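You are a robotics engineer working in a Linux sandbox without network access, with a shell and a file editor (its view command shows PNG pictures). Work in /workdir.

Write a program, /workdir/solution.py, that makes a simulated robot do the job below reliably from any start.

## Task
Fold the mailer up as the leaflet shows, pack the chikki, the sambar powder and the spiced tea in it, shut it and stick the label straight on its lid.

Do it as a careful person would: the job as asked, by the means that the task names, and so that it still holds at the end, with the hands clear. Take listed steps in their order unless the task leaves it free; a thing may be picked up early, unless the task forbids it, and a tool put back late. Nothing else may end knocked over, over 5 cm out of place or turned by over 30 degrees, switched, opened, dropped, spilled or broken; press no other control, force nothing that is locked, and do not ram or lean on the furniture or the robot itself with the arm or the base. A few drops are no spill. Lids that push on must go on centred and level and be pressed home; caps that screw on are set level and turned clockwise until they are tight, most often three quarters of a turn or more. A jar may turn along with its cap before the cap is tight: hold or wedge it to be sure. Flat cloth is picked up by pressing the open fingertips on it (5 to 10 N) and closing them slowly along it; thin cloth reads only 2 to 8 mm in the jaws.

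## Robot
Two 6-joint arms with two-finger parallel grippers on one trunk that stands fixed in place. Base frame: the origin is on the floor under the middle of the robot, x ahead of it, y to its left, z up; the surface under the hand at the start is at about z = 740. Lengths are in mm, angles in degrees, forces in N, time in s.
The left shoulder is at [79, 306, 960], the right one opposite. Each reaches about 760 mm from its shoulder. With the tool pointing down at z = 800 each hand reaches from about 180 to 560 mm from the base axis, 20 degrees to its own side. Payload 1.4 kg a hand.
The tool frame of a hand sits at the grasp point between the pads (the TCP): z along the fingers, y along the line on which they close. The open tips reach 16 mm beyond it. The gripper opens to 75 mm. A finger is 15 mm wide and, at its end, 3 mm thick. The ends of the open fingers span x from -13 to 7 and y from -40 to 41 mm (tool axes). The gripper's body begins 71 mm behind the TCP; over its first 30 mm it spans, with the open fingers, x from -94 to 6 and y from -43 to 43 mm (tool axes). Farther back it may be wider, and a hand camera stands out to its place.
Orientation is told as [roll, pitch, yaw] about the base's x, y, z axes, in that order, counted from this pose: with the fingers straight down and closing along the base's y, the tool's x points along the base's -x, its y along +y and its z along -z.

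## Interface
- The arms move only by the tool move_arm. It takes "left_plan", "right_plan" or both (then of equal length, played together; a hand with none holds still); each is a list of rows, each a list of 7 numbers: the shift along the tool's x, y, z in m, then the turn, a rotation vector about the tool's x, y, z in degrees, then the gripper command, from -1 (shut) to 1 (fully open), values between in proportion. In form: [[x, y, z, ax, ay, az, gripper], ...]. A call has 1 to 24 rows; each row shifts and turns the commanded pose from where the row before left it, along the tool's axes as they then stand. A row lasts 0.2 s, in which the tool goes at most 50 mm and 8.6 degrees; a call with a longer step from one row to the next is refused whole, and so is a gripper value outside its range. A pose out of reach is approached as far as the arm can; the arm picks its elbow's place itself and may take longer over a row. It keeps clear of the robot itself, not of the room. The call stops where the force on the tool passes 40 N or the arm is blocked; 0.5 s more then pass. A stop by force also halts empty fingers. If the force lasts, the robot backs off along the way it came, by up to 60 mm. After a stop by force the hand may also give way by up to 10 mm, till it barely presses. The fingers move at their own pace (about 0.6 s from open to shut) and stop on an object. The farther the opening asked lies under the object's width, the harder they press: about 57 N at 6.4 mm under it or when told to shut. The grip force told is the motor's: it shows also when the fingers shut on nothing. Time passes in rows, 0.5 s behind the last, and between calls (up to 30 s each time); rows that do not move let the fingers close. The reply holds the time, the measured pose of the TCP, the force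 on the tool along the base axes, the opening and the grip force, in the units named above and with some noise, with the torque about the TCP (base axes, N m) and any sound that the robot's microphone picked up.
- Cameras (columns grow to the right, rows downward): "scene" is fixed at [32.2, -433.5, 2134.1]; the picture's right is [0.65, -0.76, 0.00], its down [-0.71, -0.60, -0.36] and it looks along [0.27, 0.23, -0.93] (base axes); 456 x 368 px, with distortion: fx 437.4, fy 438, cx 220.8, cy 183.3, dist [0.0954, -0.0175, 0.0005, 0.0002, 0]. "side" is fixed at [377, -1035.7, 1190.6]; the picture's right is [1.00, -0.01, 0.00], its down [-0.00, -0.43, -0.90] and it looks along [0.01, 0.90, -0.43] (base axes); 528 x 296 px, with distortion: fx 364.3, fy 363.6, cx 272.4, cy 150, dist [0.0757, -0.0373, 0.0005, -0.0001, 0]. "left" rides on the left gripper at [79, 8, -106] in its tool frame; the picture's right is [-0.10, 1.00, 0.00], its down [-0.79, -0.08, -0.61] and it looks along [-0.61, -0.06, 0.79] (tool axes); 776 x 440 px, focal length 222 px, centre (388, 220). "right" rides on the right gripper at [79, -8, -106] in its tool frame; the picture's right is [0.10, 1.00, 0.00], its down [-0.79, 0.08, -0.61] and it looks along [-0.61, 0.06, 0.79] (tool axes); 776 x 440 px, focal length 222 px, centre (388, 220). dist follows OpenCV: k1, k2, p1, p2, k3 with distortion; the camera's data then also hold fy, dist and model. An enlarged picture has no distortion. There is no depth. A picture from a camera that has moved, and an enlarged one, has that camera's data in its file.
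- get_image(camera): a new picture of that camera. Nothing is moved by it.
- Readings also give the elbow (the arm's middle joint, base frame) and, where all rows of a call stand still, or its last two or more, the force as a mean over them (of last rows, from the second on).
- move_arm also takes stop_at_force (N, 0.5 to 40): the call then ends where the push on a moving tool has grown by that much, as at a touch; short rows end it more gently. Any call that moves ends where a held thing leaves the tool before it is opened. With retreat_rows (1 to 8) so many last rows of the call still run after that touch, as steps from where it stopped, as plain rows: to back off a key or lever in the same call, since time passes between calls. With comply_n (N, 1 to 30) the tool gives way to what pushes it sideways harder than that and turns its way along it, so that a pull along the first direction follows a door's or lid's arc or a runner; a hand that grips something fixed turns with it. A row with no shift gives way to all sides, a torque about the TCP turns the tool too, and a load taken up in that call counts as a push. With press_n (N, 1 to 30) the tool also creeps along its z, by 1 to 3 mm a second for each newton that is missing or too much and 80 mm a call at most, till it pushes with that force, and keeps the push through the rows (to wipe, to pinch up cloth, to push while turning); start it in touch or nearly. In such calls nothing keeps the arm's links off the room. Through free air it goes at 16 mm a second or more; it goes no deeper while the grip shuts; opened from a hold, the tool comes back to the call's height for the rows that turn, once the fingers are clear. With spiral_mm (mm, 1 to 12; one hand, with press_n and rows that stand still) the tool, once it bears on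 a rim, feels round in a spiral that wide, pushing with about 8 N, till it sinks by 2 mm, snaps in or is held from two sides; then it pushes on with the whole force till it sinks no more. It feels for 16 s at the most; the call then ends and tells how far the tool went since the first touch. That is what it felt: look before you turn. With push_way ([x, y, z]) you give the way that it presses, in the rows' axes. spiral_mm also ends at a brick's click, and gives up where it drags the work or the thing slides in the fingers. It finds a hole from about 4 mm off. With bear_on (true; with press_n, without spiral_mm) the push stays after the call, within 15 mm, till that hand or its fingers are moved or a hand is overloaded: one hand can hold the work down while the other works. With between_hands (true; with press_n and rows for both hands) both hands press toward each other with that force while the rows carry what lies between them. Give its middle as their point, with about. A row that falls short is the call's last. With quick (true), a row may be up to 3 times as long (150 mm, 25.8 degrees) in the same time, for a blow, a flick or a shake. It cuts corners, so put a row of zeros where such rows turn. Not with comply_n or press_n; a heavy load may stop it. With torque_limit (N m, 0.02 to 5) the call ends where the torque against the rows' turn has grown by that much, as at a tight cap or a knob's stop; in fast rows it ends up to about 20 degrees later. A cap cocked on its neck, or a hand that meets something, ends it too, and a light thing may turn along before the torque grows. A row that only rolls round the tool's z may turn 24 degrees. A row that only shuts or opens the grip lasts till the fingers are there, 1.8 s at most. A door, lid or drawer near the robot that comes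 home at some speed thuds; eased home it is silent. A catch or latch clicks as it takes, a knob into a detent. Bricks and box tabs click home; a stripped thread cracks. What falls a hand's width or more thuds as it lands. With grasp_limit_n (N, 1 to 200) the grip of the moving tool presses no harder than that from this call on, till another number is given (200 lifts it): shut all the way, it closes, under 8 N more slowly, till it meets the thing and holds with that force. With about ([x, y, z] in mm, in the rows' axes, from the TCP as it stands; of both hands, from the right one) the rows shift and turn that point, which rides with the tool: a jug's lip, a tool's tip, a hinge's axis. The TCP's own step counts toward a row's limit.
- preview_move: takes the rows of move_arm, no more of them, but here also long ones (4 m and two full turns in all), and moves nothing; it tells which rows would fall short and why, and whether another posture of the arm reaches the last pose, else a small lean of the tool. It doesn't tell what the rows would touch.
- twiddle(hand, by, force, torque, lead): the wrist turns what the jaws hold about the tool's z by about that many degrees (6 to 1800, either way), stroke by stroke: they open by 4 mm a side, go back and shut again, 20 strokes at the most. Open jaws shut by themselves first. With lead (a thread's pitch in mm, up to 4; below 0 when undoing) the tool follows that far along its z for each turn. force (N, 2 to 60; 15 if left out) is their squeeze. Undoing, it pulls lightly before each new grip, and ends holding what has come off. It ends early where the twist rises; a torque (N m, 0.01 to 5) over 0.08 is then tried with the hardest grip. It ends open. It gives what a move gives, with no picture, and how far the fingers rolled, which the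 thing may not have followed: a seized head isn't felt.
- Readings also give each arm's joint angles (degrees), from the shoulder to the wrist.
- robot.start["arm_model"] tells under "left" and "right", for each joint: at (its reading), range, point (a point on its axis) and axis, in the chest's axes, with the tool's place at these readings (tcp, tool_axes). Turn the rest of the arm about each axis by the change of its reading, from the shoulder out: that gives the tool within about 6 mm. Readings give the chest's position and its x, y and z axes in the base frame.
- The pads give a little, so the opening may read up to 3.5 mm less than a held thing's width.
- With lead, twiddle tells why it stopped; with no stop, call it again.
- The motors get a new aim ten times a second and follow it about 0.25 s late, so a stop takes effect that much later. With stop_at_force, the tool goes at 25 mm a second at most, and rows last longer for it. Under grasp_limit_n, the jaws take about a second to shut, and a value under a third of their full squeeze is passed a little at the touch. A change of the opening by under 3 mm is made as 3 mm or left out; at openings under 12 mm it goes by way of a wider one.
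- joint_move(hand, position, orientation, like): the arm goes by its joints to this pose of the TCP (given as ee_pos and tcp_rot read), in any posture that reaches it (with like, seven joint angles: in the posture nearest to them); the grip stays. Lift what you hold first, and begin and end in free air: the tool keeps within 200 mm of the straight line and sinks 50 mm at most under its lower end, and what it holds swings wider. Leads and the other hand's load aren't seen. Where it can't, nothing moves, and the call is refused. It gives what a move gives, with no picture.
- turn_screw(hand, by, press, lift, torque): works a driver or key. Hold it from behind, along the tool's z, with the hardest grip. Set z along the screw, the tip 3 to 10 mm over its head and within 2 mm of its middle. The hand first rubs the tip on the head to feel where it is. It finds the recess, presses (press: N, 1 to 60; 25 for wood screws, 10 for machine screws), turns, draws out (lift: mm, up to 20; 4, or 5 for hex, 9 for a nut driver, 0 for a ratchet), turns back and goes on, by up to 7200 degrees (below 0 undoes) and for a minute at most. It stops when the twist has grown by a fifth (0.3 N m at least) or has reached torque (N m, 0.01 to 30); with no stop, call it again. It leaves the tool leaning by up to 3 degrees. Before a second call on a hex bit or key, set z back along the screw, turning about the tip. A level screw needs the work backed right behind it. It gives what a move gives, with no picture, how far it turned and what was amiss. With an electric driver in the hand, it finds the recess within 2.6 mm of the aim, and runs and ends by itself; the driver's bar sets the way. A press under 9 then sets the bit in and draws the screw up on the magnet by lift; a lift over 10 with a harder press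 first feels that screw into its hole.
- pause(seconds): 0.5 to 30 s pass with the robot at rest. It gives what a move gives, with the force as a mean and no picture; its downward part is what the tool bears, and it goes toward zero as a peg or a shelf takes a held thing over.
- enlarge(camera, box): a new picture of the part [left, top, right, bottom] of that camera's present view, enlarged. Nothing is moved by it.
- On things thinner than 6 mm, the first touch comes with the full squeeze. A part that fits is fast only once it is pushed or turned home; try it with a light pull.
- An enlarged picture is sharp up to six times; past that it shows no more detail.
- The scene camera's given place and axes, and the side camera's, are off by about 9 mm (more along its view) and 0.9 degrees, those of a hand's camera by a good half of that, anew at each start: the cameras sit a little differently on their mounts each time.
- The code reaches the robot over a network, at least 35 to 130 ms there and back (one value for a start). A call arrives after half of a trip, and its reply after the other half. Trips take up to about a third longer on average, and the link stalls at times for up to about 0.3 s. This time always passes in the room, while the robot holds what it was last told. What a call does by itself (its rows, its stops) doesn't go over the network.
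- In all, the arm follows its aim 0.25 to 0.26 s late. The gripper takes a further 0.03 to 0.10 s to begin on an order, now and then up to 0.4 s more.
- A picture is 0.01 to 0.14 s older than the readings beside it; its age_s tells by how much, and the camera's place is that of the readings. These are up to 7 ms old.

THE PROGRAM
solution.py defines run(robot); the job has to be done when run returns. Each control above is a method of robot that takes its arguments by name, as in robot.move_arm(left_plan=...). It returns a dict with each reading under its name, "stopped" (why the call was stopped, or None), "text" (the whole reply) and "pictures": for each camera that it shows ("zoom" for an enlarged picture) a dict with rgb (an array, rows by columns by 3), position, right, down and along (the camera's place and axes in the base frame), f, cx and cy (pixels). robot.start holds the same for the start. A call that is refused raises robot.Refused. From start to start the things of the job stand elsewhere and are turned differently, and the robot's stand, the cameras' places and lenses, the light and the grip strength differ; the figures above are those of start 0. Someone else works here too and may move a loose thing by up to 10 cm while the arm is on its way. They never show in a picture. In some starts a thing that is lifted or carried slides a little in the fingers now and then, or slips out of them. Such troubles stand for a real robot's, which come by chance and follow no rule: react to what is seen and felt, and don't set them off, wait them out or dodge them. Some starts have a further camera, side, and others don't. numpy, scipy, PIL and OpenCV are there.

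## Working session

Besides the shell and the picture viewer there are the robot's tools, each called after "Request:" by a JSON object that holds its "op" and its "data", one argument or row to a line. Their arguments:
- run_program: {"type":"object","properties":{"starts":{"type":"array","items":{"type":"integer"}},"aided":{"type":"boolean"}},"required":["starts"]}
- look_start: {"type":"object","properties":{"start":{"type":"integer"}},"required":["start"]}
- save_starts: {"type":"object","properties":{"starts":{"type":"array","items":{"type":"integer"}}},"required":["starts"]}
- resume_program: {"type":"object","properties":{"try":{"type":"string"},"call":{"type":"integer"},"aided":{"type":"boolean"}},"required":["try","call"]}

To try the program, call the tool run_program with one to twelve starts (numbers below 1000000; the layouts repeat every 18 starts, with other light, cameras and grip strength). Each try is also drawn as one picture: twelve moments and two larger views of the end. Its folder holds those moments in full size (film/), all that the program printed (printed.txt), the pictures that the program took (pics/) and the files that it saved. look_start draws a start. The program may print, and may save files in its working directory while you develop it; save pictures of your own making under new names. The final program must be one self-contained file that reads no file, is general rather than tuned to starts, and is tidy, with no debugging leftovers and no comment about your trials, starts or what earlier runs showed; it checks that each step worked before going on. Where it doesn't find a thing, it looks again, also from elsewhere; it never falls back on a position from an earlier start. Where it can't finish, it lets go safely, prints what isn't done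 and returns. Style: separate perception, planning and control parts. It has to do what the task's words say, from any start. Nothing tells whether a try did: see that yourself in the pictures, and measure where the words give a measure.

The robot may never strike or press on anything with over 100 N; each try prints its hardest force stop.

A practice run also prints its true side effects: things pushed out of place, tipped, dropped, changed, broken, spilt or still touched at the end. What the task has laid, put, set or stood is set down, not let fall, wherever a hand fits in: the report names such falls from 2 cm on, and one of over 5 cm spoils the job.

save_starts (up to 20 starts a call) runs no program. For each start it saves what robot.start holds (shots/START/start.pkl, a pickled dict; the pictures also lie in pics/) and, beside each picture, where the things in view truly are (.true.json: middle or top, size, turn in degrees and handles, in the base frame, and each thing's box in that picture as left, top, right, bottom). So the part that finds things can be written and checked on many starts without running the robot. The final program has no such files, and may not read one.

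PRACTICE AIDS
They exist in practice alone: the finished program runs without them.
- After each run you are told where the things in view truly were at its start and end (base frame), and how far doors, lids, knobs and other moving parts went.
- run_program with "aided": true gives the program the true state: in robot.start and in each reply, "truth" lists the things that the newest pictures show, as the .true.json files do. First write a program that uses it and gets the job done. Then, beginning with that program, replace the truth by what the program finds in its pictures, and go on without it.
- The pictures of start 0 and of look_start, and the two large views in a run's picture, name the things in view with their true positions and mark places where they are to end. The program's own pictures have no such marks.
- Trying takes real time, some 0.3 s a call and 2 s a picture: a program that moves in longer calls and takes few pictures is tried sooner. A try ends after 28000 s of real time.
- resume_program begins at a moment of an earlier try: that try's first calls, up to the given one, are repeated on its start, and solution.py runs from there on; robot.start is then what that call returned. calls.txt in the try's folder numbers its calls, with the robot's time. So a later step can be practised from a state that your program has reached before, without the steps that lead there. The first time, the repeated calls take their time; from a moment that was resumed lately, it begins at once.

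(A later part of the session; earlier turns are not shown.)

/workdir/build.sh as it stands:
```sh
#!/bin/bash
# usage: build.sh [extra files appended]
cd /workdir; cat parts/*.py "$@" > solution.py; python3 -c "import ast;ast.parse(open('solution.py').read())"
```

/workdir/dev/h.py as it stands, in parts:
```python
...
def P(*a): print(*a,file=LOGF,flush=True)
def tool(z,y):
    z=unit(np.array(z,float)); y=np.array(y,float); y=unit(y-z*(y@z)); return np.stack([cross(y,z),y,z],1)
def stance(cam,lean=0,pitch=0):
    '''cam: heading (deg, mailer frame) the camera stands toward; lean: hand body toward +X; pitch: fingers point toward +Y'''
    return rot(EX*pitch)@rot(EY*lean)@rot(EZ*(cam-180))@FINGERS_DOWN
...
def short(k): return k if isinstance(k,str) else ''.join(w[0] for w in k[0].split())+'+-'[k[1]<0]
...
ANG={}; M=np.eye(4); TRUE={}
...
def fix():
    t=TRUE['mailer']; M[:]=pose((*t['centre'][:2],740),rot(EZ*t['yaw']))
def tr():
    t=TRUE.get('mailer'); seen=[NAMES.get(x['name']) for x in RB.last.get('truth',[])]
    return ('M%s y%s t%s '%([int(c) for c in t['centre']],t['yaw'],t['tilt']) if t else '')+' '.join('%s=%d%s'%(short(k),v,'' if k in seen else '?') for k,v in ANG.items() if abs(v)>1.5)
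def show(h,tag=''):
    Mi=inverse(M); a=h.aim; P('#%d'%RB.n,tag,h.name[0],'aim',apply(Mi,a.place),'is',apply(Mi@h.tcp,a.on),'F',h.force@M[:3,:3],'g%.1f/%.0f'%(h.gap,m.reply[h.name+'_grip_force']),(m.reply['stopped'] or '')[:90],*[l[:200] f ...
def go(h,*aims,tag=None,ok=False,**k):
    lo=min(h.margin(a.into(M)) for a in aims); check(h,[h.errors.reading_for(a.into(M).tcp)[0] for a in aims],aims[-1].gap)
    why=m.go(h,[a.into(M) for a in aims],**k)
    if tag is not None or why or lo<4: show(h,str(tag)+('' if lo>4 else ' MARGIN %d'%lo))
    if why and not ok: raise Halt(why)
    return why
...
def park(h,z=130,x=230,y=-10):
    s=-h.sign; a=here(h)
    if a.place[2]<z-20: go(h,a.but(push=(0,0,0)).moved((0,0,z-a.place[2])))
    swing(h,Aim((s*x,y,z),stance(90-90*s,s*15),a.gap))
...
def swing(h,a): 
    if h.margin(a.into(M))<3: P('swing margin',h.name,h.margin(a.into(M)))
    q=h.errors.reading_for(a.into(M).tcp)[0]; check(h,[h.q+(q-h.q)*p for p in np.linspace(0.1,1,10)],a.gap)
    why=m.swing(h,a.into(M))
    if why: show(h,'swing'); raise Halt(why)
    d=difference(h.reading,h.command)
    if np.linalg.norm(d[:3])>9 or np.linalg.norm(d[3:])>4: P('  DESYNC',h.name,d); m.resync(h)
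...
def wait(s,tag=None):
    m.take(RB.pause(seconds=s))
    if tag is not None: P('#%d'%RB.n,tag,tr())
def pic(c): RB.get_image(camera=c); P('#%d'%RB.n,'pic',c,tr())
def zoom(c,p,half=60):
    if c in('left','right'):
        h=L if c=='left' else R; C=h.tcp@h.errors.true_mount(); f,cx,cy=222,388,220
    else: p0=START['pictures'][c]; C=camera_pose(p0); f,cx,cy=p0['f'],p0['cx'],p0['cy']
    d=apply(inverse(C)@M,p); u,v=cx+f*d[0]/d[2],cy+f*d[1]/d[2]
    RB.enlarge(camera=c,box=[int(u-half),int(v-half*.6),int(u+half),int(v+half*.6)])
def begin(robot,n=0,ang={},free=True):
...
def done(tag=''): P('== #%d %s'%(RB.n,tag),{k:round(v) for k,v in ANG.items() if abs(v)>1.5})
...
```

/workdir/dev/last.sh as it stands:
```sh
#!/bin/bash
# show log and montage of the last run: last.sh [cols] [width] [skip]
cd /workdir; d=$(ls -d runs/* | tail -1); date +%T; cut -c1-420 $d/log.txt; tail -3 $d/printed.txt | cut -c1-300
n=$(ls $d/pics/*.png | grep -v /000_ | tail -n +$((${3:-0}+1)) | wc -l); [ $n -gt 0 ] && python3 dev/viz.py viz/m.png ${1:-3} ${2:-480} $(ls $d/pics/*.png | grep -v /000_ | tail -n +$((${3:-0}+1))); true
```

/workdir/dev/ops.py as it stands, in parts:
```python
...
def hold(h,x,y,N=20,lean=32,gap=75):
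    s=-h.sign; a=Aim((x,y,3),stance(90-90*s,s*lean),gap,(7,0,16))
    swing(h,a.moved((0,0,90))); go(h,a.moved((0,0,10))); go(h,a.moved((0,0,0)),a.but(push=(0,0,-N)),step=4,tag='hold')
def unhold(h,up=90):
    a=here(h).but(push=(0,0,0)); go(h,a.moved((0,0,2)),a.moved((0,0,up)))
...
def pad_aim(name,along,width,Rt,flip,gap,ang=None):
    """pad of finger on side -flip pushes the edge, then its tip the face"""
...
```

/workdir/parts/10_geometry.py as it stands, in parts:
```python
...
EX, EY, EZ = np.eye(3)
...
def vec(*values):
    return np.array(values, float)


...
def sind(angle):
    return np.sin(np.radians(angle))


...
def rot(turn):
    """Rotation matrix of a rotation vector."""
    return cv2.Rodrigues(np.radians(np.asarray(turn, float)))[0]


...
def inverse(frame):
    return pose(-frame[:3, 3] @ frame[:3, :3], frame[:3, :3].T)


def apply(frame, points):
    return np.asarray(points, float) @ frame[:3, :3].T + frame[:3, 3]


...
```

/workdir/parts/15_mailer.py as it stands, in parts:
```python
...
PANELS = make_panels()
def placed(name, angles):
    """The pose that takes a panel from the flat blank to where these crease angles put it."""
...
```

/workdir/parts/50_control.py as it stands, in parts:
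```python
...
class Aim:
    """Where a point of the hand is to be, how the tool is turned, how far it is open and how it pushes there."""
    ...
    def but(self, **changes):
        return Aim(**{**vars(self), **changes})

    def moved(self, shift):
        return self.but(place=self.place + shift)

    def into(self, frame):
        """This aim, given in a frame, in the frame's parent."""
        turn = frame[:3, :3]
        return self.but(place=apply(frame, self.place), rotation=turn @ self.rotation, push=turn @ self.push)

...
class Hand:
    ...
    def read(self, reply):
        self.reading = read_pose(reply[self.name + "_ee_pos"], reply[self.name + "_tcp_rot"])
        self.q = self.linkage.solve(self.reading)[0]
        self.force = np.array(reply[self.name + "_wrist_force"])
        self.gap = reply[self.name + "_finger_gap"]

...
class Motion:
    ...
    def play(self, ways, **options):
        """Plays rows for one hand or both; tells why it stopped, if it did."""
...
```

```bash
cd /workdir && cat >> dev/ops.py <<'E'
def clamp3(h,name,along,width,inset,flip,press,top,lim=9,e=(0,0),see=False,hold=2,lag=0):
    """e: deliberate errors (out mm, tilt deg)"""
    p=PANELS[name]; parent=placed(p.parent,ANG); span=width-inset
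    R0=rot(p.axis*(-3+e[1]))@tool((0,0,-1),-p.out*flip); A0=p.crease+p.axis*along+p.out*(inset+e[0])+EZ*1.5
    def aim(th,g,cmd,force,dz=0,on=1,out=0):
        a=Aim(A0+p.out*out,rot(p.axis*th)@R0,cmd,(0,flip*g/2,16)); o=vec(0,flip*g/2*on,16)
        return a.but(on=o,place=apply(a.tcp,o),push=(0,0,-force)).moved((0,0,dz)).into(parent)
    g=min(span+7,75); Bnow=lambda:apply(inverse(M)@h.tcp,(0,-flip*h.gap/2,16)); gf=lambda:'g%.1f/%.0f'%(h.gap,m.reply[h.name+'_grip_force'])
    swing(h,aim(0,g,g,0,35)); go(h,aim(0,g,g,0,8)); go(h,aim(0,g,g,0,0),aim(0,g,g,6,0,0),aim(0,g,g,press,0,0.55),step=4)
    c=span-14
    m.play({h:[aim(0,span,c,press,0,0.6).into(M)]*6},grasp_limit_n=lim)
    o=[gf(),'B%.1f,z%.1f'%((Bnow()-p.crease)@p.out-width,Bnow()[2])]; sp=h.gap
    if see: zoom(h.name,Bnow(),22)
    for t0,t1 in ((0,10),(10,(10+top)/2),((10+top)/2,top)):
        why=go(h,*[aim(t,sp,c,press) for t in np.linspace(t0,t1,int((t1-t0)/3)+2)[1:]],ok=True)
        o.append('| %d:%.0f %s'%(t1,ANG.get(name,0),gf()))
        if see: zoom(h.name,Bnow(),22)
        if why: o.append(why[-60:]); break
    wait(hold); r=0.5*(t1-10); gg=min(h.gap+8,75)
    go(h,aim((t1+r)/2,sp,c,press),aim(r,sp,c,press*.7),aim(r,sp,gg,6),aim(r,sp,gg,0,8),aim(0,sp,gg,0,50),step=20,turn=6,ok=True,grasp_limit_n=200)
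    P(short(name),h.name[0],along,'in',inset,'e',e,'press',press,'lim',lim,*o,'rest %.1f'%ANG.get(name,0),tr()); fix()
E
cat > dev/e2.py <<'E'
def main(robot):
    begin(robot,9); pic('scene'); fix(); park(R,y=-100); park(L,y=-60)
    clamp3(R,'front',-50,62.3,-5,-1,22,34)
    clamp3(R,('inner',1),0,61.4,-5,1,22,34,e=(3,2))
    park(R)
    clamp3(L,('inner',-1),0,61.4,-5,-1,22,34,e=(-3,-2))
    clamp3(L,'back',-112,60,-5,-1,22,40)
    done()
E
./build.sh dev/s10.py dev/h.py dev/ops.py dev/e2.py
```

```text
(no output)
```

Request:
{"op": "resume_program", "data": {
  "try": "023_start10",
  "call": 9,
  "aided": true
}}

```text
start 10: the program ran to its end; ended at 107 s after 45 calls; force stops 1, the hardest at 40 N; side effects: none; picture: runs/033_start10/film.png
truly, at the start (base frame, mm): mailer middle [391.0, -20.0, 741.0], turned -73.0 degrees; chikki middle [373.0, -516.0, 749.0], turned -139.0 degrees; mailer inside top [395.0, -19.0, 743.0], turned -73.0 degrees; sambar powder middle [370.0, 331.0, 751.0], turned 179.0 degrees; spiced tea middle [294.0, -304.0, 751.0], turned -154.0 degrees; label middle [545.0, -311.0, 815.0], turned -74.0 degrees; mailer right front ear middle [341.0, -162.0, 741.0], turned to -0.0 degrees (shut 90.0, open 0.0); mailer right wall top middle [439.0, -178.0, 741.0], turned to 0.0 degrees (shut 90.0, open 0.0); mailer right inner wall middle [449.0, -210.0, 741.0], turned to 0.0 degrees (shut 90.0, open 0.0); mailer right outer wall middle [429.0, -144.0, 741.0], turned to -0.0 degrees (shut 90.0, open 0.0); mailer left inner wall middle [333.0, 170.0, 741.0], turned to 0.0 degrees (shut 90.0, open 0.0); mailer front wall middle [304.0, -46.0, 741.0], turned to 0.0 degrees (shut 90.0, open 0.0); mailer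 left wall top middle [343.0, 138.0, 741.0], turned to 0.0 degrees (shut 90.0, open 0.0); mailer right back ear middle [511.0, -110.0, 741.0], turned to 0.0 degrees (shut 90.0, open 0.0); label feeder middle [581.0, -300.0, 777.0], turned -74.0 degrees; mailer left outer wall middle [353.0, 104.0, 741.0], turned to -0.0 degrees (shut 90.0, open 0.0)
truly, at the end (base frame, mm): mailer middle [363.0, -15.0, 742.0], turned -84.0 degrees; chikki middle [373.0, -516.0, 749.0], turned -139.0 degrees; mailer inside top [367.0, -14.0, 743.0], turned -84.0 degrees; sambar powder middle [370.0, 331.0, 751.0], turned 179.0 degrees; spiced tea middle [294.0, -304.0, 751.0], turned -154.0 degrees; label middle [545.0, -311.0, 815.0], turned -74.0 degrees; mailer left back ear middle [438.0, 115.0, 742.0], turned to 0.5 degrees (shut 90.0, open 0.0); mailer left outer wall middle [349.0, 115.0, 742.0], turned to 0.1 degrees (shut 90.0, open 0.0); mailer left lid wing middle [530.0, 114.0, 742.0], turned to 0.0 degrees (shut 90.0, open 0.0); mailer left wall top middle [345.0, 149.0, 742.0], turned to 0.2 degrees (shut 90.0, open 0.0); mailer back wall middle [453.0, -5.0, 742.0], turned to 0.4 degrees (shut 90.0, open 0.0); mailer left inner wall middle [341.0, 183.0, 747.0], turned to 10.2 degrees (shut 90.0, open 0.0); mailer right inner wall middle [384.0, -212.0, 748.0], turned to 12.8 degrees (shut 90.0, open 0.0); mailer right wall top middle [380.0, -179.0, 742.0], turned to -1.3 degrees (shut 90.0, open 0.0); mailer lid middle [541.0, 5.0, 742.0], turned to -0.6 degrees (shut 90.0, open 0.0); mailer right outer wall middle [377.0, -144.0, 742.0], turned to -0.1 degrees (shut 90.0, open 0.0)
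truly, parts that move: mailer right front ear turns from 90 (shut) to 0 (open) degrees: -0 at the start, -0 to -0 on the way, 0 at the end; mailer right wall top turns from 90 (shut) to 0 (open) degrees: 0 at the start, -1.5 to 1 on the way, -1.3 at the end; mailer right inner wall turns from 90 (shut) to 0 (open) degrees: 0 at the start, 0 to 36.3 on the way, 12.8 at the end; mailer right outer wall turns from 90 (shut) to 0 (open) degrees: -0 at the start, -0.1 to 0.2 on the way, -0.1 at the end; mailer left inner wall turns from 90 (shut) to 0 (open) degrees: 0 at the start, 0 to 27.6 on the way, 10.2 at the end; mailer front wall turns from 90 (shut) to 0 (open) degrees: 0 at the start, 0 to 9.5 on the way, 4.7 at the end; mailer left wall top turns from 90 (shut) to 0 (open) degrees: 0 at the start, 0 to 9.9 on the way, 0.2 at the end; mailer right back ear turns from 90 (shut) to 0 (open) degrees: 0 at the start, 0 to 0.1 on the way, 0.1 at the end
```

```bash
cd /workdir && dev/last.sh 3 520 2
```

```text
09:35:18
#12 pic scene M[360, -6, 741] y-84.0 t0 
front r -50 in -5 e (0, 0) press 22 lim 9 g68.2/10 B4.3,z0.3 | 10:10 g67.9/8 | 22:5 g52.1/0 | 34:5 g51.8/0 rest 4.7 M[359, -6, 742] y-84.0 t0 front=4
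i+ r 0 in -5 e (3, 2) press 22 lim 9 g60.2/12 B0.6,z1.5 | 10:12 g59.8/11 | 22:24 g59.5/9 | 34:36 g56.7/11 rest 12.5 M[359, -6, 742] y-84.0 t0 i+=12 front=4?
#45 None l aim [-189.    -2.9   37.9] is [-189.    -2.9   37.9] F [ 1.8  2.8 -1.1] g54.9/0 stopped in row 2 (left hand): the force on the tool passed its limit at 40 N (the readings M[359, -9, 742] y-84.0 t0 i+=12 i-=10 front=4?
i- l 0 in -5 e (-3, -2) press 22 lim 9 g67.9/6 B5.1,z0.6 | 10:4 g65.5/9 | 22:11 g64.8/7 | 34:27 g61.9/8 rest 10.2 M[359, -9, 742] y-84.0 t0 i+=12 i-=10 front=4?
back l -112 in -5 e (0, 0) press 22 lim 9 g64.4/8 B0.8,z-0.9 | 10:9 g64.0/7 | 25:0 g52.8/0 | 40:0 g52.1/0 rest 0.4 M[363, -15, 742] y-84.0 t0 i+=12 i-=10 front=4?
== #54  {('inner', 1): 13, ('inner', -1): 10, 'front': 5}
```

```bash
cd /workdir && cat >> dev/ops.py <<'E'
def creep(h,name,along,width,inset,flip,press,lim,steps,e=(0,0),see=False):
    p=PANELS[name]; parent=placed(p.parent,ANG); span=width-inset
    R0=rot(p.axis*(-3+e[1]))@tool((0,0,-1),-p.out*flip); A0=p.crease+p.axis*along+p.out*(inset+e[0])+EZ*1.5
    def aim(th,g,cmd,force,dz=0,on=1,out=0):
        a=Aim(A0+p.out*out,rot(p.axis*th)@R0,cmd,(0,flip*g/2,16)); o=vec(0,flip*g/2*on,16)
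        return a.but(on=o,place=apply(a.tcp,o),push=(0,0,-force)).moved((0,0,dz)).into(parent)
    g=min(span+7,75); tip=lambda s:apply(inverse(M)@h.tcp,(0,s*flip*h.gap/2,16)); gf=lambda:'g%.1f/%.0f'%(h.gap,m.reply[h.name+'_grip_force'])
    def st(): return '%.1f %s A%.1f,%.1f Bz%.1f'%(ANG.get(name,0),gf(),(tip(1)-p.crease)@p.out,tip(1)[2],tip(-1)[2])
    swing(h,aim(0,g,g,0,35)); go(h,aim(0,g,g,0,8)); go(h,aim(0,g,g,0,0),aim(0,g,g,6,0,0),aim(0,g,g,press,0,0.55),step=4)
    c=span-14
    m.play({h:[aim(0,span,c,press,0,0.6).into(M)]*6},grasp_limit_n=lim); P('shut',st(),h.force); sp=h.gap; t0=0
    for t1 in steps:
        go(h,*[aim(t,sp,c,press) for t in np.linspace(t0,t1,3)[1:]],ok=True); o=[st()]; t0=t1
        if see: zoom(h.name,tip(-1),10)
        for i in range(2): wait(1.5); o.append(st())
        P(t1,*o,sep=' | ')
        if h.gap<sp-9: break
    gg=75; go(h,aim(5,sp,c,press*.7),aim(5,sp,gg,6),aim(0,sp,gg,0,8),aim(0,sp,gg,0,50),step=20,turn=6,ok=True,grasp_limit_n=200); P('rest',tr()); fix()
E
cat > dev/e2.py <<'E'
def main(robot):
    begin(robot,9); pic('scene'); fix(); park(R,y=-100); park(L,y=-60)
    creep(R,'front',-50,62.3,-5,-1,20,9,(3,6,9,12,15,18,22,26),see=True)
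    creep(R,'front',-50,62.3,-5,-1,20,13,(3,6,9,12,15,18,22,26))
    done()
E
./build.sh dev/s10.py dev/h.py dev/ops.py dev/e2.py
```

```text
(no output)
```

Request:
{"op": "resume_program", "data": {
  "try": "023_start10",
  "call": 9,
  "aided": true
}}

```text
start 10: the program crashed; ended at 36 s after 15 calls; force stops 0; side effects: parcel is still touched; parcel front is still touched; picture: runs/034_start10/film.png
truly, at the start (base frame, mm): mailer middle [391.0, -20.0, 741.0], turned -73.0 degrees; chikki middle [373.0, -516.0, 749.0], turned -139.0 degrees; mailer inside top [395.0, -19.0, 743.0], turned -73.0 degrees; sambar powder middle [370.0, 331.0, 751.0], turned 179.0 degrees; spiced tea middle [294.0, -304.0, 751.0], turned -154.0 degrees; label middle [545.0, -311.0, 815.0], turned -74.0 degrees; mailer right front ear middle [341.0, -162.0, 741.0], turned to -0.0 degrees (shut 90.0, open 0.0); mailer right wall top middle [439.0, -178.0, 741.0], turned to 0.0 degrees (shut 90.0, open 0.0); mailer right inner wall middle [449.0, -210.0, 741.0], turned to 0.0 degrees (shut 90.0, open 0.0); mailer right outer wall middle [429.0, -144.0, 741.0], turned to -0.0 degrees (shut 90.0, open 0.0); mailer left inner wall middle [333.0, 170.0, 741.0], turned to 0.0 degrees (shut 90.0, open 0.0); mailer front wall middle [304.0, -46.0, 741.0], turned to 0.0 degrees (shut 90.0, open 0.0); mailer left wall top middle [343.0, 138.0, 741.0], turned to 0.0 degrees (shut 90.0, open 0.0); mailer right back ear middle [511.0, -110.0, 741.0], turned to 0.0 degrees (shut 90.0, open 0.0); label feeder middle [581.0, -300.0, 777.0], turned -74.0 degrees; mailer left outer wall middle [353.0, 104.0, 741.0], turned to -0.0 degrees (shut 90.0, open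 0.0)
truly, at the end (base frame, mm): mailer middle [359.0, -6.0, 742.0], turned -84.0 degrees; chikki middle [373.0, -516.0, 749.0], turned -139.0 degrees; mailer inside top [363.0, -6.0, 743.0], turned -84.0 degrees; sambar powder middle [370.0, 331.0, 751.0], turned 179.0 degrees; spiced tea middle [294.0, -304.0, 751.0], turned -154.0 degrees; label middle [545.0, -311.0, 815.0], turned -74.0 degrees; mailer front wall middle [269.0, -15.0, 743.0], turned to 3.5 degrees (shut 90.0, open 0.0); mailer right front ear middle [282.0, -136.0, 743.0], turned to 0.0 degrees (shut 90.0, open 0.0); mailer right outer wall middle [372.0, -136.0, 742.0], turned to 0.1 degrees (shut 90.0, open 0.0); mailer right wall top middle [375.0, -170.0, 742.0], turned to 0.2 degrees (shut 90.0, open 0.0); mailer left inner wall middle [339.0, 192.0, 742.0], turned to -0.0 degrees (shut 90.0, open 0.0); mailer left wall top middle [343.0, 158.0, 742.0], turned to -0.0 degrees (shut 90.0, open 0.0); mailer right inner wall middle [378.0, -204.0, 742.0], turned to -0.0 degrees (shut 90.0, open 0.0); mailer left front ear middle [258.0, 106.0, 743.0], turned to 0.3 degrees (shut 90.0, open 0.0); mailer left outer wall middle [346.0, 123.0, 742.0], turned to 0.0 degrees (shut 90.0, open 0.0); mailer back wall middle [449.0, 3.0, 742.0], turned to -0.0 degrees (shut 90.0, open 0.0)
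truly, parts that move: mailer right front ear turns from 90 (shut) to 0 (open) degrees: -0 at the start, -0 to -0 on the way, 0 at the end; mailer right wall top turns from 90 (shut) to 0 (open) degrees: 0 at the start, 0 to 0.2 on the way, 0.2 at the end; mailer right inner wall turns from 90 (shut) to 0 (open) degrees: 0 at the start, 0 to 0 on the way, -0 at the end; mailer right outer wall turns from 90 (shut) to 0 (open) degrees: -0 at the start, -0 to 0.1 on the way, 0.1 at the end; mailer left inner wall turns from 90 (shut) to 0 (open) degrees: 0 at the start, 0 to 0 on the way, -0 at the end; mailer front wall turns from 90 (shut) to 0 (open) degrees: 0 at the start, 0 to 3.5 on the way, 3.5 at the end; mailer left wall top turns from 90 (shut) to 0 (open) degrees: 0 at the start, 0 to 0 on the way, -0 at the end; mailer right back ear turns from 90 (shut) to 0 (open) degrees: 0 at the start, 0 to 0 on the way, 0 at the end
Traceback (most recent call last):
  File "solution.py", line 509, in run
    try: main(robot)
         ~~~~^^^^^^^
  File "solution.py", line 725, in main
    creep(R,'front',-50,62.3,-5,-1,20,9,(3,6,9,12,15,18,22,26),see=True)
    ~~~~~^^^^^^^^^^^^^^^^^^^^^^^^^^^^^^^^^^^^^^^^^^^^^^^^^^^^^^^^^^^^^^^
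  File "solution.py", line 720, in creep
    P(t1,*o,sep=' | ')
    ~^^^^^^^^^^^^^^^^^
TypeError: P() got an unexpected keyword argument 'sep'
```

```bash
cd /workdir && dev/last.sh 3 480 1
```

```text
09:36:46
#12 pic scene M[360, -6, 741] y-84.0 t0 
shut 0.5 g62.6/12 A3.5,2.6 Bz1.0 [ 1.2  0.  18. ]
    P(t1,*o,sep=' | ')
    ~^^^^^^^^^^^^^^^^^
TypeError: P() got an unexpected keyword argument 'sep'
```

View /workdir/viz/m.png

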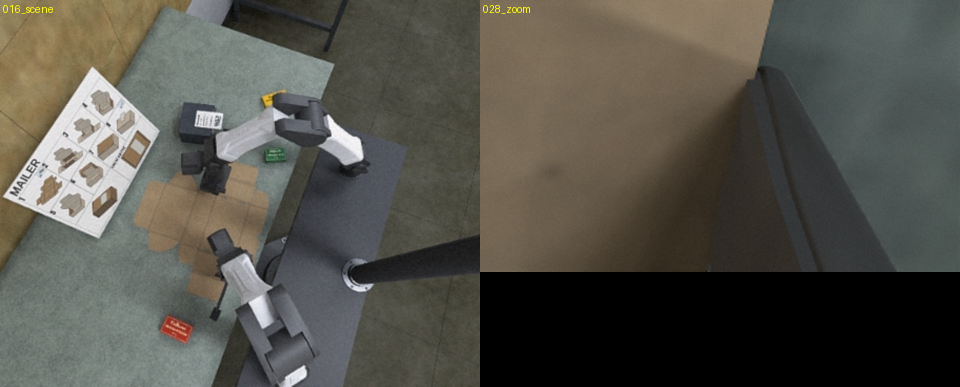

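```bash
cd /workdir && sed -i "s/P(t1,\*o,sep=' | ')/P(t1,' | '.join(o))/" dev/ops.py && ./build.sh dev/s10.py dev/h.py dev/ops.py dev/e2.py
```

```text
(no output)
```

Request:
{"op": "resume_program", "data": {
  "try": "023_start10",
  "call": 9,
  "aided": true
}}

```text
start 10: the program ran to its end; ended at 106 s after 57 calls; force stops 0; side effects: none; picture: runs/035_start10/film.png
truly, at the start (base frame, mm): mailer middle [391.0, -20.0, 741.0], turned -73.0 degrees; chikki middle [373.0, -516.0, 749.0], turned -139.0 degrees; mailer inside top [395.0, -19.0, 743.0], turned -73.0 degrees; sambar powder middle [370.0, 331.0, 751.0], turned 179.0 degrees; spiced tea middle [294.0, -304.0, 751.0], turned -154.0 degrees; label middle [545.0, -311.0, 815.0], turned -74.0 degrees; mailer right front ear middle [341.0, -162.0, 741.0], turned to -0.0 degrees (shut 90.0, open 0.0); mailer right wall top middle [439.0, -178.0, 741.0], turned to 0.0 degrees (shut 90.0, open 0.0); mailer right inner wall middle [449.0, -210.0, 741.0], turned to 0.0 degrees (shut 90.0, open 0.0); mailer right outer wall middle [429.0, -144.0, 741.0], turned to -0.0 degrees (shut 90.0, open 0.0); mailer left inner wall middle [333.0, 170.0, 741.0], turned to 0.0 degrees (shut 90.0, open 0.0); mailer front wall middle [304.0, -46.0, 741.0], turned to 0.0 degrees (shut 90.0, open 0.0); mailer left wall top middle [343.0, 138.0, 741.0], turned to 0.0 degrees (shut 90.0, open 0.0); mailer right back ear middle [511.0, -110.0, 741.0], turned to 0.0 degrees (shut 90.0, open 0.0); label feeder middle [581.0, -300.0, 777.0], turned -74.0 degrees; mailer left outer wall middle [353.0, 104.0, 741.0], turned to -0.0 degrees (shut 90.0, open 0.0)
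truly, at the end (base frame, mm): mailer middle [360.0, -6.0, 742.0], turned -84.0 degrees; chikki middle [373.0, -516.0, 749.0], turned -139.0 degrees; mailer inside top [364.0, -6.0, 743.0], turned -84.0 degrees; sambar powder middle [370.0, 331.0, 751.0], turned 179.0 degrees; spiced tea middle [294.0, -304.0, 751.0], turned -154.0 degrees; label middle [545.0, -311.0, 815.0], turned -74.0 degrees; mailer front wall middle [270.0, -15.0, 745.0], turned to 6.6 degrees (shut 90.0, open 0.0); mailer right front ear middle [283.0, -135.0, 745.0], turned to 0.0 degrees (shut 90.0, open 0.0); mailer right outer wall middle [372.0, -135.0, 742.0], turned to 0.3 degrees (shut 90.0, open 0.0); mailer right wall top middle [376.0, -170.0, 742.0], turned to 0.1 degrees (shut 90.0, open 0.0); mailer left inner wall middle [340.0, 192.0, 742.0], turned to -0.0 degrees (shut 90.0, open 0.0); mailer left wall top middle [344.0, 158.0, 742.0], turned to -0.1 degrees (shut 90.0, open 0.0); mailer left front ear middle [259.0, 106.0, 745.0], turned to 0.3 degrees (shut 90.0, open 0.0); mailer right inner wall middle [379.0, -204.0, 742.0], turned to -0.0 degrees (shut 90.0, open 0.0); mailer left outer wall middle [347.0, 123.0, 742.0], turned to 0.1 degrees (shut 90.0, open 0.0); mailer back wall middle [450.0, 3.0, 742.0], turned to -0.1 degrees (shut 90.0, open 0.0)
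truly, parts that move: mailer right front ear turns from 90 (shut) to 0 (open) degrees: -0 at the start, -0 to -0 on the way, 0 at the end; mailer right wall top turns from 90 (shut) to 0 (open) degrees: 0 at the start, 0 to 0.2 on the way, 0.1 at the end; mailer right inner wall turns from 90 (shut) to 0 (open) degrees: 0 at the start, 0 to 0 on the way, -0 at the end; mailer right outer wall turns from 90 (shut) to 0 (open) degrees: -0 at the start, -0 to 0.4 on the way, 0.3 at the end; mailer left inner wall turns from 90 (shut) to 0 (open) degrees: 0 at the start, 0 to 0 on the way, -0 at the end; mailer front wall turns from 90 (shut) to 0 (open) degrees: 0 at the start, 0 to 22.7 on the way, 6.6 at the end; mailer left wall top turns from 90 (shut) to 0 (open) degrees: 0 at the start, -0.1 to 0 on the way, -0.1 at the end; mailer right back ear turns from 90 (shut) to 0 (open) degrees: 0 at the start, 0 to 0.1 on the way, 0.1 at the end
```

```bash
cd /workdir && dev/last.sh 4 360 2
```

```text
09:40:18
#12 pic scene M[360, -6, 741] y-84.0 t0 
shut 0.1 g67.5/8 A-0.5,2.3 Bz0.3 [-0.5  1.4 20.3]
3 2.5 g67.2/8 A-0.9,2.3 Bz3.2 | 2.5 g67.2/8 A-0.9,2.4 Bz3.1 | 2.5 g67.2/7 A-0.9,2.4 Bz3.1
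6 5.5 g67.2/7 A-1.2,2.5 Bz6.4 | 5.5 g67.2/7 A-1.2,2.5 Bz6.4 | 5.5 g67.2/7 A-1.2,2.5 Bz6.4
9 8.6 g66.8/6 A-1.2,2.5 Bz9.6 | 8.6 g66.8/6 A-1.2,2.5 Bz9.6 | 8.6 g66.8/7 A-1.3,2.5 Bz9.6
12 11.9 g66.8/6 A-1.2,2.7 Bz13.4 | 0.2 g52.8/0 A2.5,2.8 Bz11.4 | 0.2 g52.8/0 A2.5,2.8 Bz11.4
rest M[360, -6, 742] y-84.0 t0 
shut 0.1 g67.9/11 A-0.8,2.3 Bz0.2 [-0.5  0.2 21. ]
3 2.1 g67.9/10 A-1.0,2.4 Bz2.7 | 2.1 g67.9/10 A-1.0,2.4 Bz2.7 | 2.1 g67.5/10 A-0.8,2.4 Bz2.7
6 5.5 g67.5/10 A-0.9,2.4 Bz6.3 | 5.5 g67.5/10 A-0.9,2.5 Bz6.4 | 5.5 g67.5/9 A-0.9,2.5 Bz6.4
9 8.7 g67.5/8 A-1.2,2.6 Bz9.9 | 8.7 g67.5/8 A-1.2,2.7 Bz10.0 | 8.7 g67.5/8 A-1.2,2.7 Bz10.0
12 12.0 g66.8/14 A-1.1,2.8 Bz13.5 | 12.0 g66.8/14 A-1.1,2.7 Bz13.4 | 12.0 g66.5/13 A-1.0,2.7 Bz13.4
15 15.5 g66.5/12 A-1.0,3.0 Bz17.3 | 15.5 g66.5/12 A-1.0,3.1 Bz17.4 | 15.5 g66.5/12 A-1.0,3.1 Bz17.4
18 18.7 g66.1/11 A-1.2,3.3 Bz20.7 | 18.7 g66.1/11 A-1.3,3.3 Bz20.7 | 18.7 g66.1/10 A-1.3,3.3 Bz20.7
22 22.7 g65.8/9 A-1.6,3.0 Bz24.3 | 22.7 g65.8/8 A-1.6,3.1 Bz24.4 | 22.7 g65.8/8 A-1.6,3.1 Bz24.4
26 8.0 g54.6/0 A0.7,3.7 Bz25.0 | 8.0 g54.6/0 A0.8,3.6 Bz24.9 | 8.0 g54.6/0 A0.8,3.6 Bz24.9
rest M[360, -6, 742] y-84.0 t0 front=6
== #66  {'front': 7}
```

View /workdir/viz/m.png

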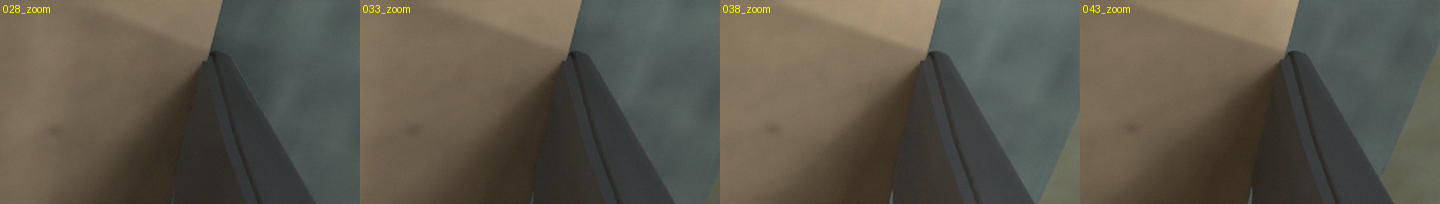

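```bash
cd /workdir && python3 - <<'E'
s=open('dev/ops.py').read()
s=s.replace("def clamp3(h,name,along,width,inset,flip,press,top,lim=9,e=(0,0),see=False,hold=2,lag=0):","def clamp3(h,name,along,width,inset,flip,press,top,lim=9,e=(0,0),see=False,hold=2,lat=0):")
a=s.index('def clamp3'); b=s.index('def creep'); t=s[a:b]
t=t.replace("def aim(th,g,cmd,force,dz=0,on=1,out=0):","def aim(th,g,cmd,force,dz=0,on=1,out=0,lat=0):").replace("push=(0,0,-force))","push=-EZ*force-p.out*lat)")
t=t.replace("sp=h.gap\n","sp=h.gap\n    go(h,aim(0,sp,c,press,0,0.8,lat=lat))\n").replace("[aim(t,sp,c,press) for t","[aim(t,sp,c,press,lat=lat) for t").replace("aim((t1+r)/2,sp,c,press),","aim((t1+r)/2,sp,c,press,lat=lat),")
open('dev/ops.py','w').write(s[:a]+t+s[b:])
E
cat > dev/e2.py <<'E'
def main(robot):
    begin(robot,9); pic('scene'); fix(); park(R,y=-100); park(L,y=-60)
    clamp3(R,'front',-50,62.3,-4,-1,19,36,lim=14,lat=7)
    clamp3(R,('inner',1),0,61.4,-4,1,19,40,lim=14,lat=7,e=(-3,2))
    park(R)
    clamp3(L,('inner',-1),0,61.4,-4,-1,19,40,lim=14,lat=7,e=(3,-2))
    clamp3(L,'back',-112,60,-4,-1,19,45,lim=14,lat=7)
    done()
E
./build.sh dev/s10.py dev/h.py dev/ops.py dev/e2.py
```

```text
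(no output)
```

Request:
{"op": "resume_program", "data": {
  "try": "023_start10",
  "call": 9,
  "aided": true
}}

```text
start 10: the program ran to its end; ended at 113 s after 50 calls; force stops 0; side effects: none; picture: runs/036_start10/film.png
truly, at the start (base frame, mm): mailer middle [391.0, -20.0, 741.0], turned -73.0 degrees; chikki middle [373.0, -516.0, 749.0], turned -139.0 degrees; mailer inside top [395.0, -19.0, 743.0], turned -73.0 degrees; sambar powder middle [370.0, 331.0, 751.0], turned 179.0 degrees; spiced tea middle [294.0, -304.0, 751.0], turned -154.0 degrees; label middle [545.0, -311.0, 815.0], turned -74.0 degrees; mailer right front ear middle [341.0, -162.0, 741.0], turned to -0.0 degrees (shut 90.0, open 0.0); mailer right wall top middle [439.0, -178.0, 741.0], turned to 0.0 degrees (shut 90.0, open 0.0); mailer right inner wall middle [449.0, -210.0, 741.0], turned to 0.0 degrees (shut 90.0, open 0.0); mailer right outer wall middle [429.0, -144.0, 741.0], turned to -0.0 degrees (shut 90.0, open 0.0); mailer left inner wall middle [333.0, 170.0, 741.0], turned to 0.0 degrees (shut 90.0, open 0.0); mailer front wall middle [304.0, -46.0, 741.0], turned to 0.0 degrees (shut 90.0, open 0.0); mailer left wall top middle [343.0, 138.0, 741.0], turned to 0.0 degrees (shut 90.0, open 0.0); mailer right back ear middle [511.0, -110.0, 741.0], turned to 0.0 degrees (shut 90.0, open 0.0); label feeder middle [581.0, -300.0, 777.0], turned -74.0 degrees; mailer left outer wall middle [353.0, 104.0, 741.0], turned to -0.0 degrees (shut 90.0, open 0.0)
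truly, at the end (base frame, mm): mailer middle [361.0, 9.0, 742.0], turned -85.0 degrees; chikki middle [373.0, -516.0, 749.0], turned -139.0 degrees; mailer inside top [365.0, 9.0, 743.0], turned -85.0 degrees; sambar powder middle [370.0, 331.0, 751.0], turned 179.0 degrees; spiced tea middle [294.0, -304.0, 751.0], turned -154.0 degrees; label middle [545.0, -311.0, 815.0], turned -74.0 degrees; mailer left back ear middle [438.0, 138.0, 750.0], turned to 0.5 degrees (shut 90.0, open 0.0); mailer left lid wing middle [526.0, 135.0, 774.0], turned to 0.0 degrees (shut 90.0, open 0.0); mailer left outer wall middle [349.0, 138.0, 742.0], turned to 0.0 degrees (shut 90.0, open 0.0); mailer left wall top middle [346.0, 173.0, 742.0], turned to 0.0 degrees (shut 90.0, open 0.0); mailer back wall middle [450.0, 17.0, 750.0], turned to 15.8 degrees (shut 90.0, open 0.0); mailer left inner wall middle [343.0, 206.0, 749.0], turned to 13.7 degrees (shut 90.0, open 0.0); mailer right inner wall middle [379.0, -188.0, 752.0], turned to 18.1 degrees (shut 90.0, open 0.0); mailer lid middle [535.0, 25.0, 774.0], turned to 0.0 degrees (shut 90.0, open 0.0); mailer right wall top middle [376.0, -155.0, 742.0], turned to 1.0 degrees (shut 90.0, open 0.0); mailer right outer wall middle [373.0, -121.0, 742.0], turned to 0.1 degrees (shut 90.0, open 0.0)
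truly, parts that move: mailer right front ear turns from 90 (shut) to 0 (open) degrees: -0 at the start, -0 to -0 on the way, -0 at the end; mailer right wall top turns from 90 (shut) to 0 (open) degrees: 0 at the start, 0 to 12.9 on the way, 1 at the end; mailer right inner wall turns from 90 (shut) to 0 (open) degrees: 0 at the start, -0.1 to 40.8 on the way, 18.1 at the end; mailer right outer wall turns from 90 (shut) to 0 (open) degrees: -0 at the start, -0.2 to 0.4 on the way, 0.1 at the end; mailer left inner wall turns from 90 (shut) to 0 (open) degrees: 0 at the start, 0 to 38.8 on the way, 13.7 at the end; mailer front wall turns from 90 (shut) to 0 (open) degrees: 0 at the start, 0 to 23.7 on the way, 9.2 at the end; mailer left wall top turns from 90 (shut) to 0 (open) degrees: 0 at the start, -1.4 to 0.8 on the way, 0 at the end; mailer right back ear turns from 90 (shut) to 0 (open) degrees: 0 at the start, 0 to 0.1 on the way, 0.1 at the end
```

```bash
cd /workdir && dev/last.sh 4 360 2
```

```text
09:43:59
#12 pic scene M[360, -6, 741] y-84.0 t0 
front r -50 in -4 e (0, 0) press 19 lim 14 g66.8/8 B4.6,z0.4 | 10:10 g65.5/11 | 23:24 g64.0/11 | 36:11 g52.5/0 rest 9.2 M[362, -5, 742] y-84.0 t0 front=9
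#36 None r aim [185.   -4.2  44.4] is [185.   -4.2  44.4] F [-0.1  0.9  0.4] g49.0/0 stopped in row 2 (right hand): the held thing left the tool; the commanded pose is now the M[361, 5, 742] y-84.0 t0 i+=18 front=9?
i+ r 0 in -4 e (-3, 2) press 19 lim 14 g69.3/14 B0.4,z1.7 | 10:7 g68.9/11 | 25:16 g65.1/9 | 40:38 g61.2/12 rest 18.1 M[361, 5, 742] y-84.0 t0 i+=18 front=9?
  DESYNC right [  0.7  -0.5 -13.8  -1.5   2.6  -0.9]
i- l 0 in -4 e (3, -2) press 19 lim 14 g56.0/13 B6.0,z0.7 | 10:10 g55.6/12 | 25:23 g55.6/12 | 40:39 g55.6/12 rest 13.5 M[360, 9, 742] y-84.0 t0 i+=18 i-=13 front=9?
back l -112 in -4 e (0, 0) press 19 lim 14 g59.5/11 B2.5,z-0.3 | 10:9 g59.1/9 | 27:25 g57.7/10 | 45:42 g55.6/15 rest 15.8 M[361, 9, 742] y-85.0 t0 i+=18 i-=13 front=9? back=15
== #59  {('inner', 1): 18, ('inner', -1): 14, 'front': 9, 'back': 16}
```

```bash
cd /workdir && cat > dev/e2.py <<'E'
def push_front(tops):
    hold(L,-15,85,20,40)
    Rt=stance(0,30,10); flip=1 if Rt[1,1]>0 else -1
    a=pad_aim('front',-10,62.3,Rt,flip,30); th=ANG['front']; ov=62*sind(th)
    swing(R,a(th,ov,0,0,14,50).moved((40,0,0))); go(R,a(th,ov,0,0,12,10)); go(R,a(th,ov,0,0,12,0),a(th,ov,0,0,12,0).but(push=(0,0,-2)),step=5,tag='down')
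    go(R,a(th,ov,3,0,0,0).but(push=(0,3,-2)),a(th,ov,5,0.3),step=4,tag='edge')
    H=lambda t:np.interp(t,(10,30,60,90),(6,4,1,0)); O=lambda t:np.interp(t,(50,90),(ov,18))
    for t0,t1 in ((th,30),(30,60),(60,100)):
        go(R,*[a(t,O(t),H(t)) for t in np.linspace(t0,t1,int((t1-t0)/5)+2)],tag=t1)
    for top in tops:
        go(R,*[a(t,18,0) for t in np.linspace(100,top,6)],tag=top); wait(6); show(R)
        if top==tops[0]: pic('side'); pic('right')
        go(R,*[a(t,18,0,(t-90)/(top-90)) for t in np.linspace(top,90,5)],a(80,18,0,0)); wait(1,'rest')
    go(R,a(80,18,0,0,0,50)); unhold(L); park(L,y=0)
def main(robot):
    begin(robot,9); pic('scene'); fix(); park(R,y=-100); park(L,y=-60)
    clamp3(R,('inner',1),0,61.4,0,1,19,40,lim=14,lat=6)
    park(R)
    clamp3(L,('inner',-1),0,61.4,2,-1,19,40,lim=14,lat=6)
    park(L)
    clamp3(R,'front',-50,62.3,3,-1,19,38,lim=14,lat=7)
    park(R,y=-100); pic('scene'); fix()
    push_front((140,148)); pic('side'); done()
E
./build.sh dev/s10.py dev/h.py dev/ops.py dev/e2.py
```

```text
(no output)
```

Request:
{"op": "resume_program", "data": {
  "try": "023_start10",
  "call": 9,
  "aided": true
}}

```text
start 10: the program ran to its end; ended at 114 s after 52 calls; force stops 1, the hardest at 40 N; side effects: parcel is still touched; parcel front is still touched; parcel lid is still touched; picture: runs/037_start10/film.png
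truly, at the start (base frame, mm): mailer middle [391.0, -20.0, 741.0], turned -73.0 degrees; chikki middle [373.0, -516.0, 749.0], turned -139.0 degrees; mailer inside top [395.0, -19.0, 743.0], turned -73.0 degrees; sambar powder middle [370.0, 331.0, 751.0], turned 179.0 degrees; spiced tea middle [294.0, -304.0, 751.0], turned -154.0 degrees; label middle [545.0, -311.0, 815.0], turned -74.0 degrees; mailer right front ear middle [341.0, -162.0, 741.0], turned to -0.0 degrees (shut 90.0, open 0.0); mailer right wall top middle [439.0, -178.0, 741.0], turned to 0.0 degrees (shut 90.0, open 0.0); mailer right inner wall middle [449.0, -210.0, 741.0], turned to 0.0 degrees (shut 90.0, open 0.0); mailer right outer wall middle [429.0, -144.0, 741.0], turned to -0.0 degrees (shut 90.0, open 0.0); mailer left inner wall middle [333.0, 170.0, 741.0], turned to 0.0 degrees (shut 90.0, open 0.0); mailer front wall middle [304.0, -46.0, 741.0], turned to 0.0 degrees (shut 90.0, open 0.0); mailer left wall top middle [343.0, 138.0, 741.0], turned to 0.0 degrees (shut 90.0, open 0.0); mailer right back ear middle [511.0, -110.0, 741.0], turned to 0.0 degrees (shut 90.0, open 0.0); label feeder middle [581.0, -300.0, 777.0], turned -74.0 degrees; mailer left outer wall middle [353.0, 104.0, 741.0], turned to -0.0 degrees (shut 90.0, open 0.0)
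truly, at the end (base frame, mm): mailer middle [367.0, -3.0, 742.0], turned -84.0 degrees; chikki middle [373.0, -516.0, 749.0], turned -139.0 degrees; mailer inside top [371.0, -3.0, 743.0], turned -84.0 degrees; sambar powder middle [370.0, 331.0, 751.0], turned 179.0 degrees; spiced tea middle [294.0, -304.0, 751.0], turned -154.0 degrees; label middle [545.0, -311.0, 815.0], turned -74.0 degrees; mailer front wall middle [278.0, -13.0, 746.0], turned to 8.9 degrees (shut 90.0, open 0.0); mailer back wall middle [458.0, 7.0, 742.0], turned to -0.3 degrees (shut 90.0, open 0.0); mailer lid middle [546.0, 17.0, 742.0], turned to 0.0 degrees (shut 90.0, open 0.0); mailer left back ear middle [442.0, 127.0, 742.0], turned to 0.2 degrees (shut 90.0, open 0.0); mailer right front ear middle [293.0, -134.0, 746.0], turned to 0.2 degrees (shut 90.0, open 0.0); mailer left lid wing middle [534.0, 127.0, 742.0], turned to 0.2 degrees (shut 90.0, open 0.0); mailer left front ear middle [266.0, 107.0, 746.0], turned to 0.2 degrees (shut 90.0, open 0.0); mailer right back ear middle [470.0, -114.0, 742.0], turned to 0.1 degrees (shut 90.0, open 0.0); mailer left outer wall middle [353.0, 126.0, 742.0], turned to 0.5 degrees (shut 90.0, open 0.0); mailer right lid wing middle [559.0, -93.0, 742.0], turned to 0.2 degrees (shut 90.0, open 0.0)
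truly, parts that move: mailer right front ear turns from 90 (shut) to 0 (open) degrees: -0 at the start, -0 to 0.2 on the way, 0.2 at the end; mailer right wall top turns from 90 (shut) to 0 (open) degrees: 0 at the start, -1.3 to 3.2 on the way, -1.1 at the end; mailer right inner wall turns from 90 (shut) to 0 (open) degrees: 0 at the start, 0 to 39.3 on the way, 13.9 at the end; mailer right outer wall turns from 90 (shut) to 0 (open) degrees: -0 at the start, -0.1 to 0.8 on the way, 0.8 at the end; mailer left inner wall turns from 90 (shut) to 0 (open) degrees: 0 at the start, 0 to 39.3 on the way, 13.7 at the end; mailer front wall turns from 90 (shut) to 0 (open) degrees: 0 at the start, 0 to 37.9 on the way, 8.9 at the end; mailer left wall top turns from 90 (shut) to 0 (open) degrees: 0 at the start, -1.4 to 3.6 on the way, -1.2 at the end; mailer right back ear turns from 90 (shut) to 0 (open) degrees: 0 at the start, 0 to 0.1 on the way, 0.1 at the end
```

```bash
cd /workdir && dev/last.sh 3 520 3
```

```text
09:48:00
#12 pic scene M[360, -6, 741] y-84.0 t0 
#26 None r aim [189.3  -4.4  36.9] is [189.3  -4.4  36.9] F [ 0.2  1.  -1.1] g46.9/0 stopped in row 2 (right hand): the held thing left the tool; the commanded pose is now the M[360, -2, 742] y-84.0 t0 i+=13
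i+ r 0 in 0 e (0, 0) press 19 lim 14 g61.2/11 B2.1,z0.6 | 10:9 g60.5/10 | 25:22 g59.1/10 | 40:39 g57.0/17 rest 13.9 M[360, -2, 742] y-84.0 t0 i+=13
  DESYNC right [ -0.1  -0.8 -12.4  -1.4   2.3  -0.8]
i- l 0 in 2 e (0, 0) press 19 lim 14 g61.6/14 B5.7,z0.9 | 10:9 g61.2/11 | 25:22 g59.5/10 | 40:39 g57.0/15 rest 13.5 M[362, -4, 742] y-84.0 t0 i+=13 i-=13
front r -50 in 3 e (0, 0) press 19 lim 14 g57.4/16 B3.4,z0.4 | 10:10 g57.4/16 | 24:24 g57.4/16 | 38:38 g57.4/15 rest 12.8 M[369, -1, 742] y-84.0 t0 i+=13 i-=13 front=12
#54 pic scene M[369, -1, 742] y-84.0 t0 i+=13 i-=13 front=12?
#57 hold l aim [-15.  85.   3.] is [-20.9  83.7  -0.1] F [-2.1 -1.8 23.5] g74.9/0  M[370, -2, 741] y-84.0 t0 i+=13 i-=13? front=12?
#60 down r aim [   2.1 -129.7    0.3] is [   3.5 -130.2    4.9] F [ 4.2 -3.1 14.5] g29.7/0  M[370, -2, 741] y-84.0 t0 i+=13? i-=13? front=4
#61 edge r aim [   9.1 -107.7   23.8] is [   9.1 -107.7   23.8] F [-0.5 -0.3  0.4] g29.7/0 stopped in row 5 (left hand): the force on the tool passed its limit at 40 N (the readings M[367, -3, 742] y-84.0 t0 i+=13? i-=13? front=8
HALT stopped in row 5 (left hand): the force on the tool passed its limit at 40 N (the readings are from after the stop); the commanded pose is now the measured one
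```

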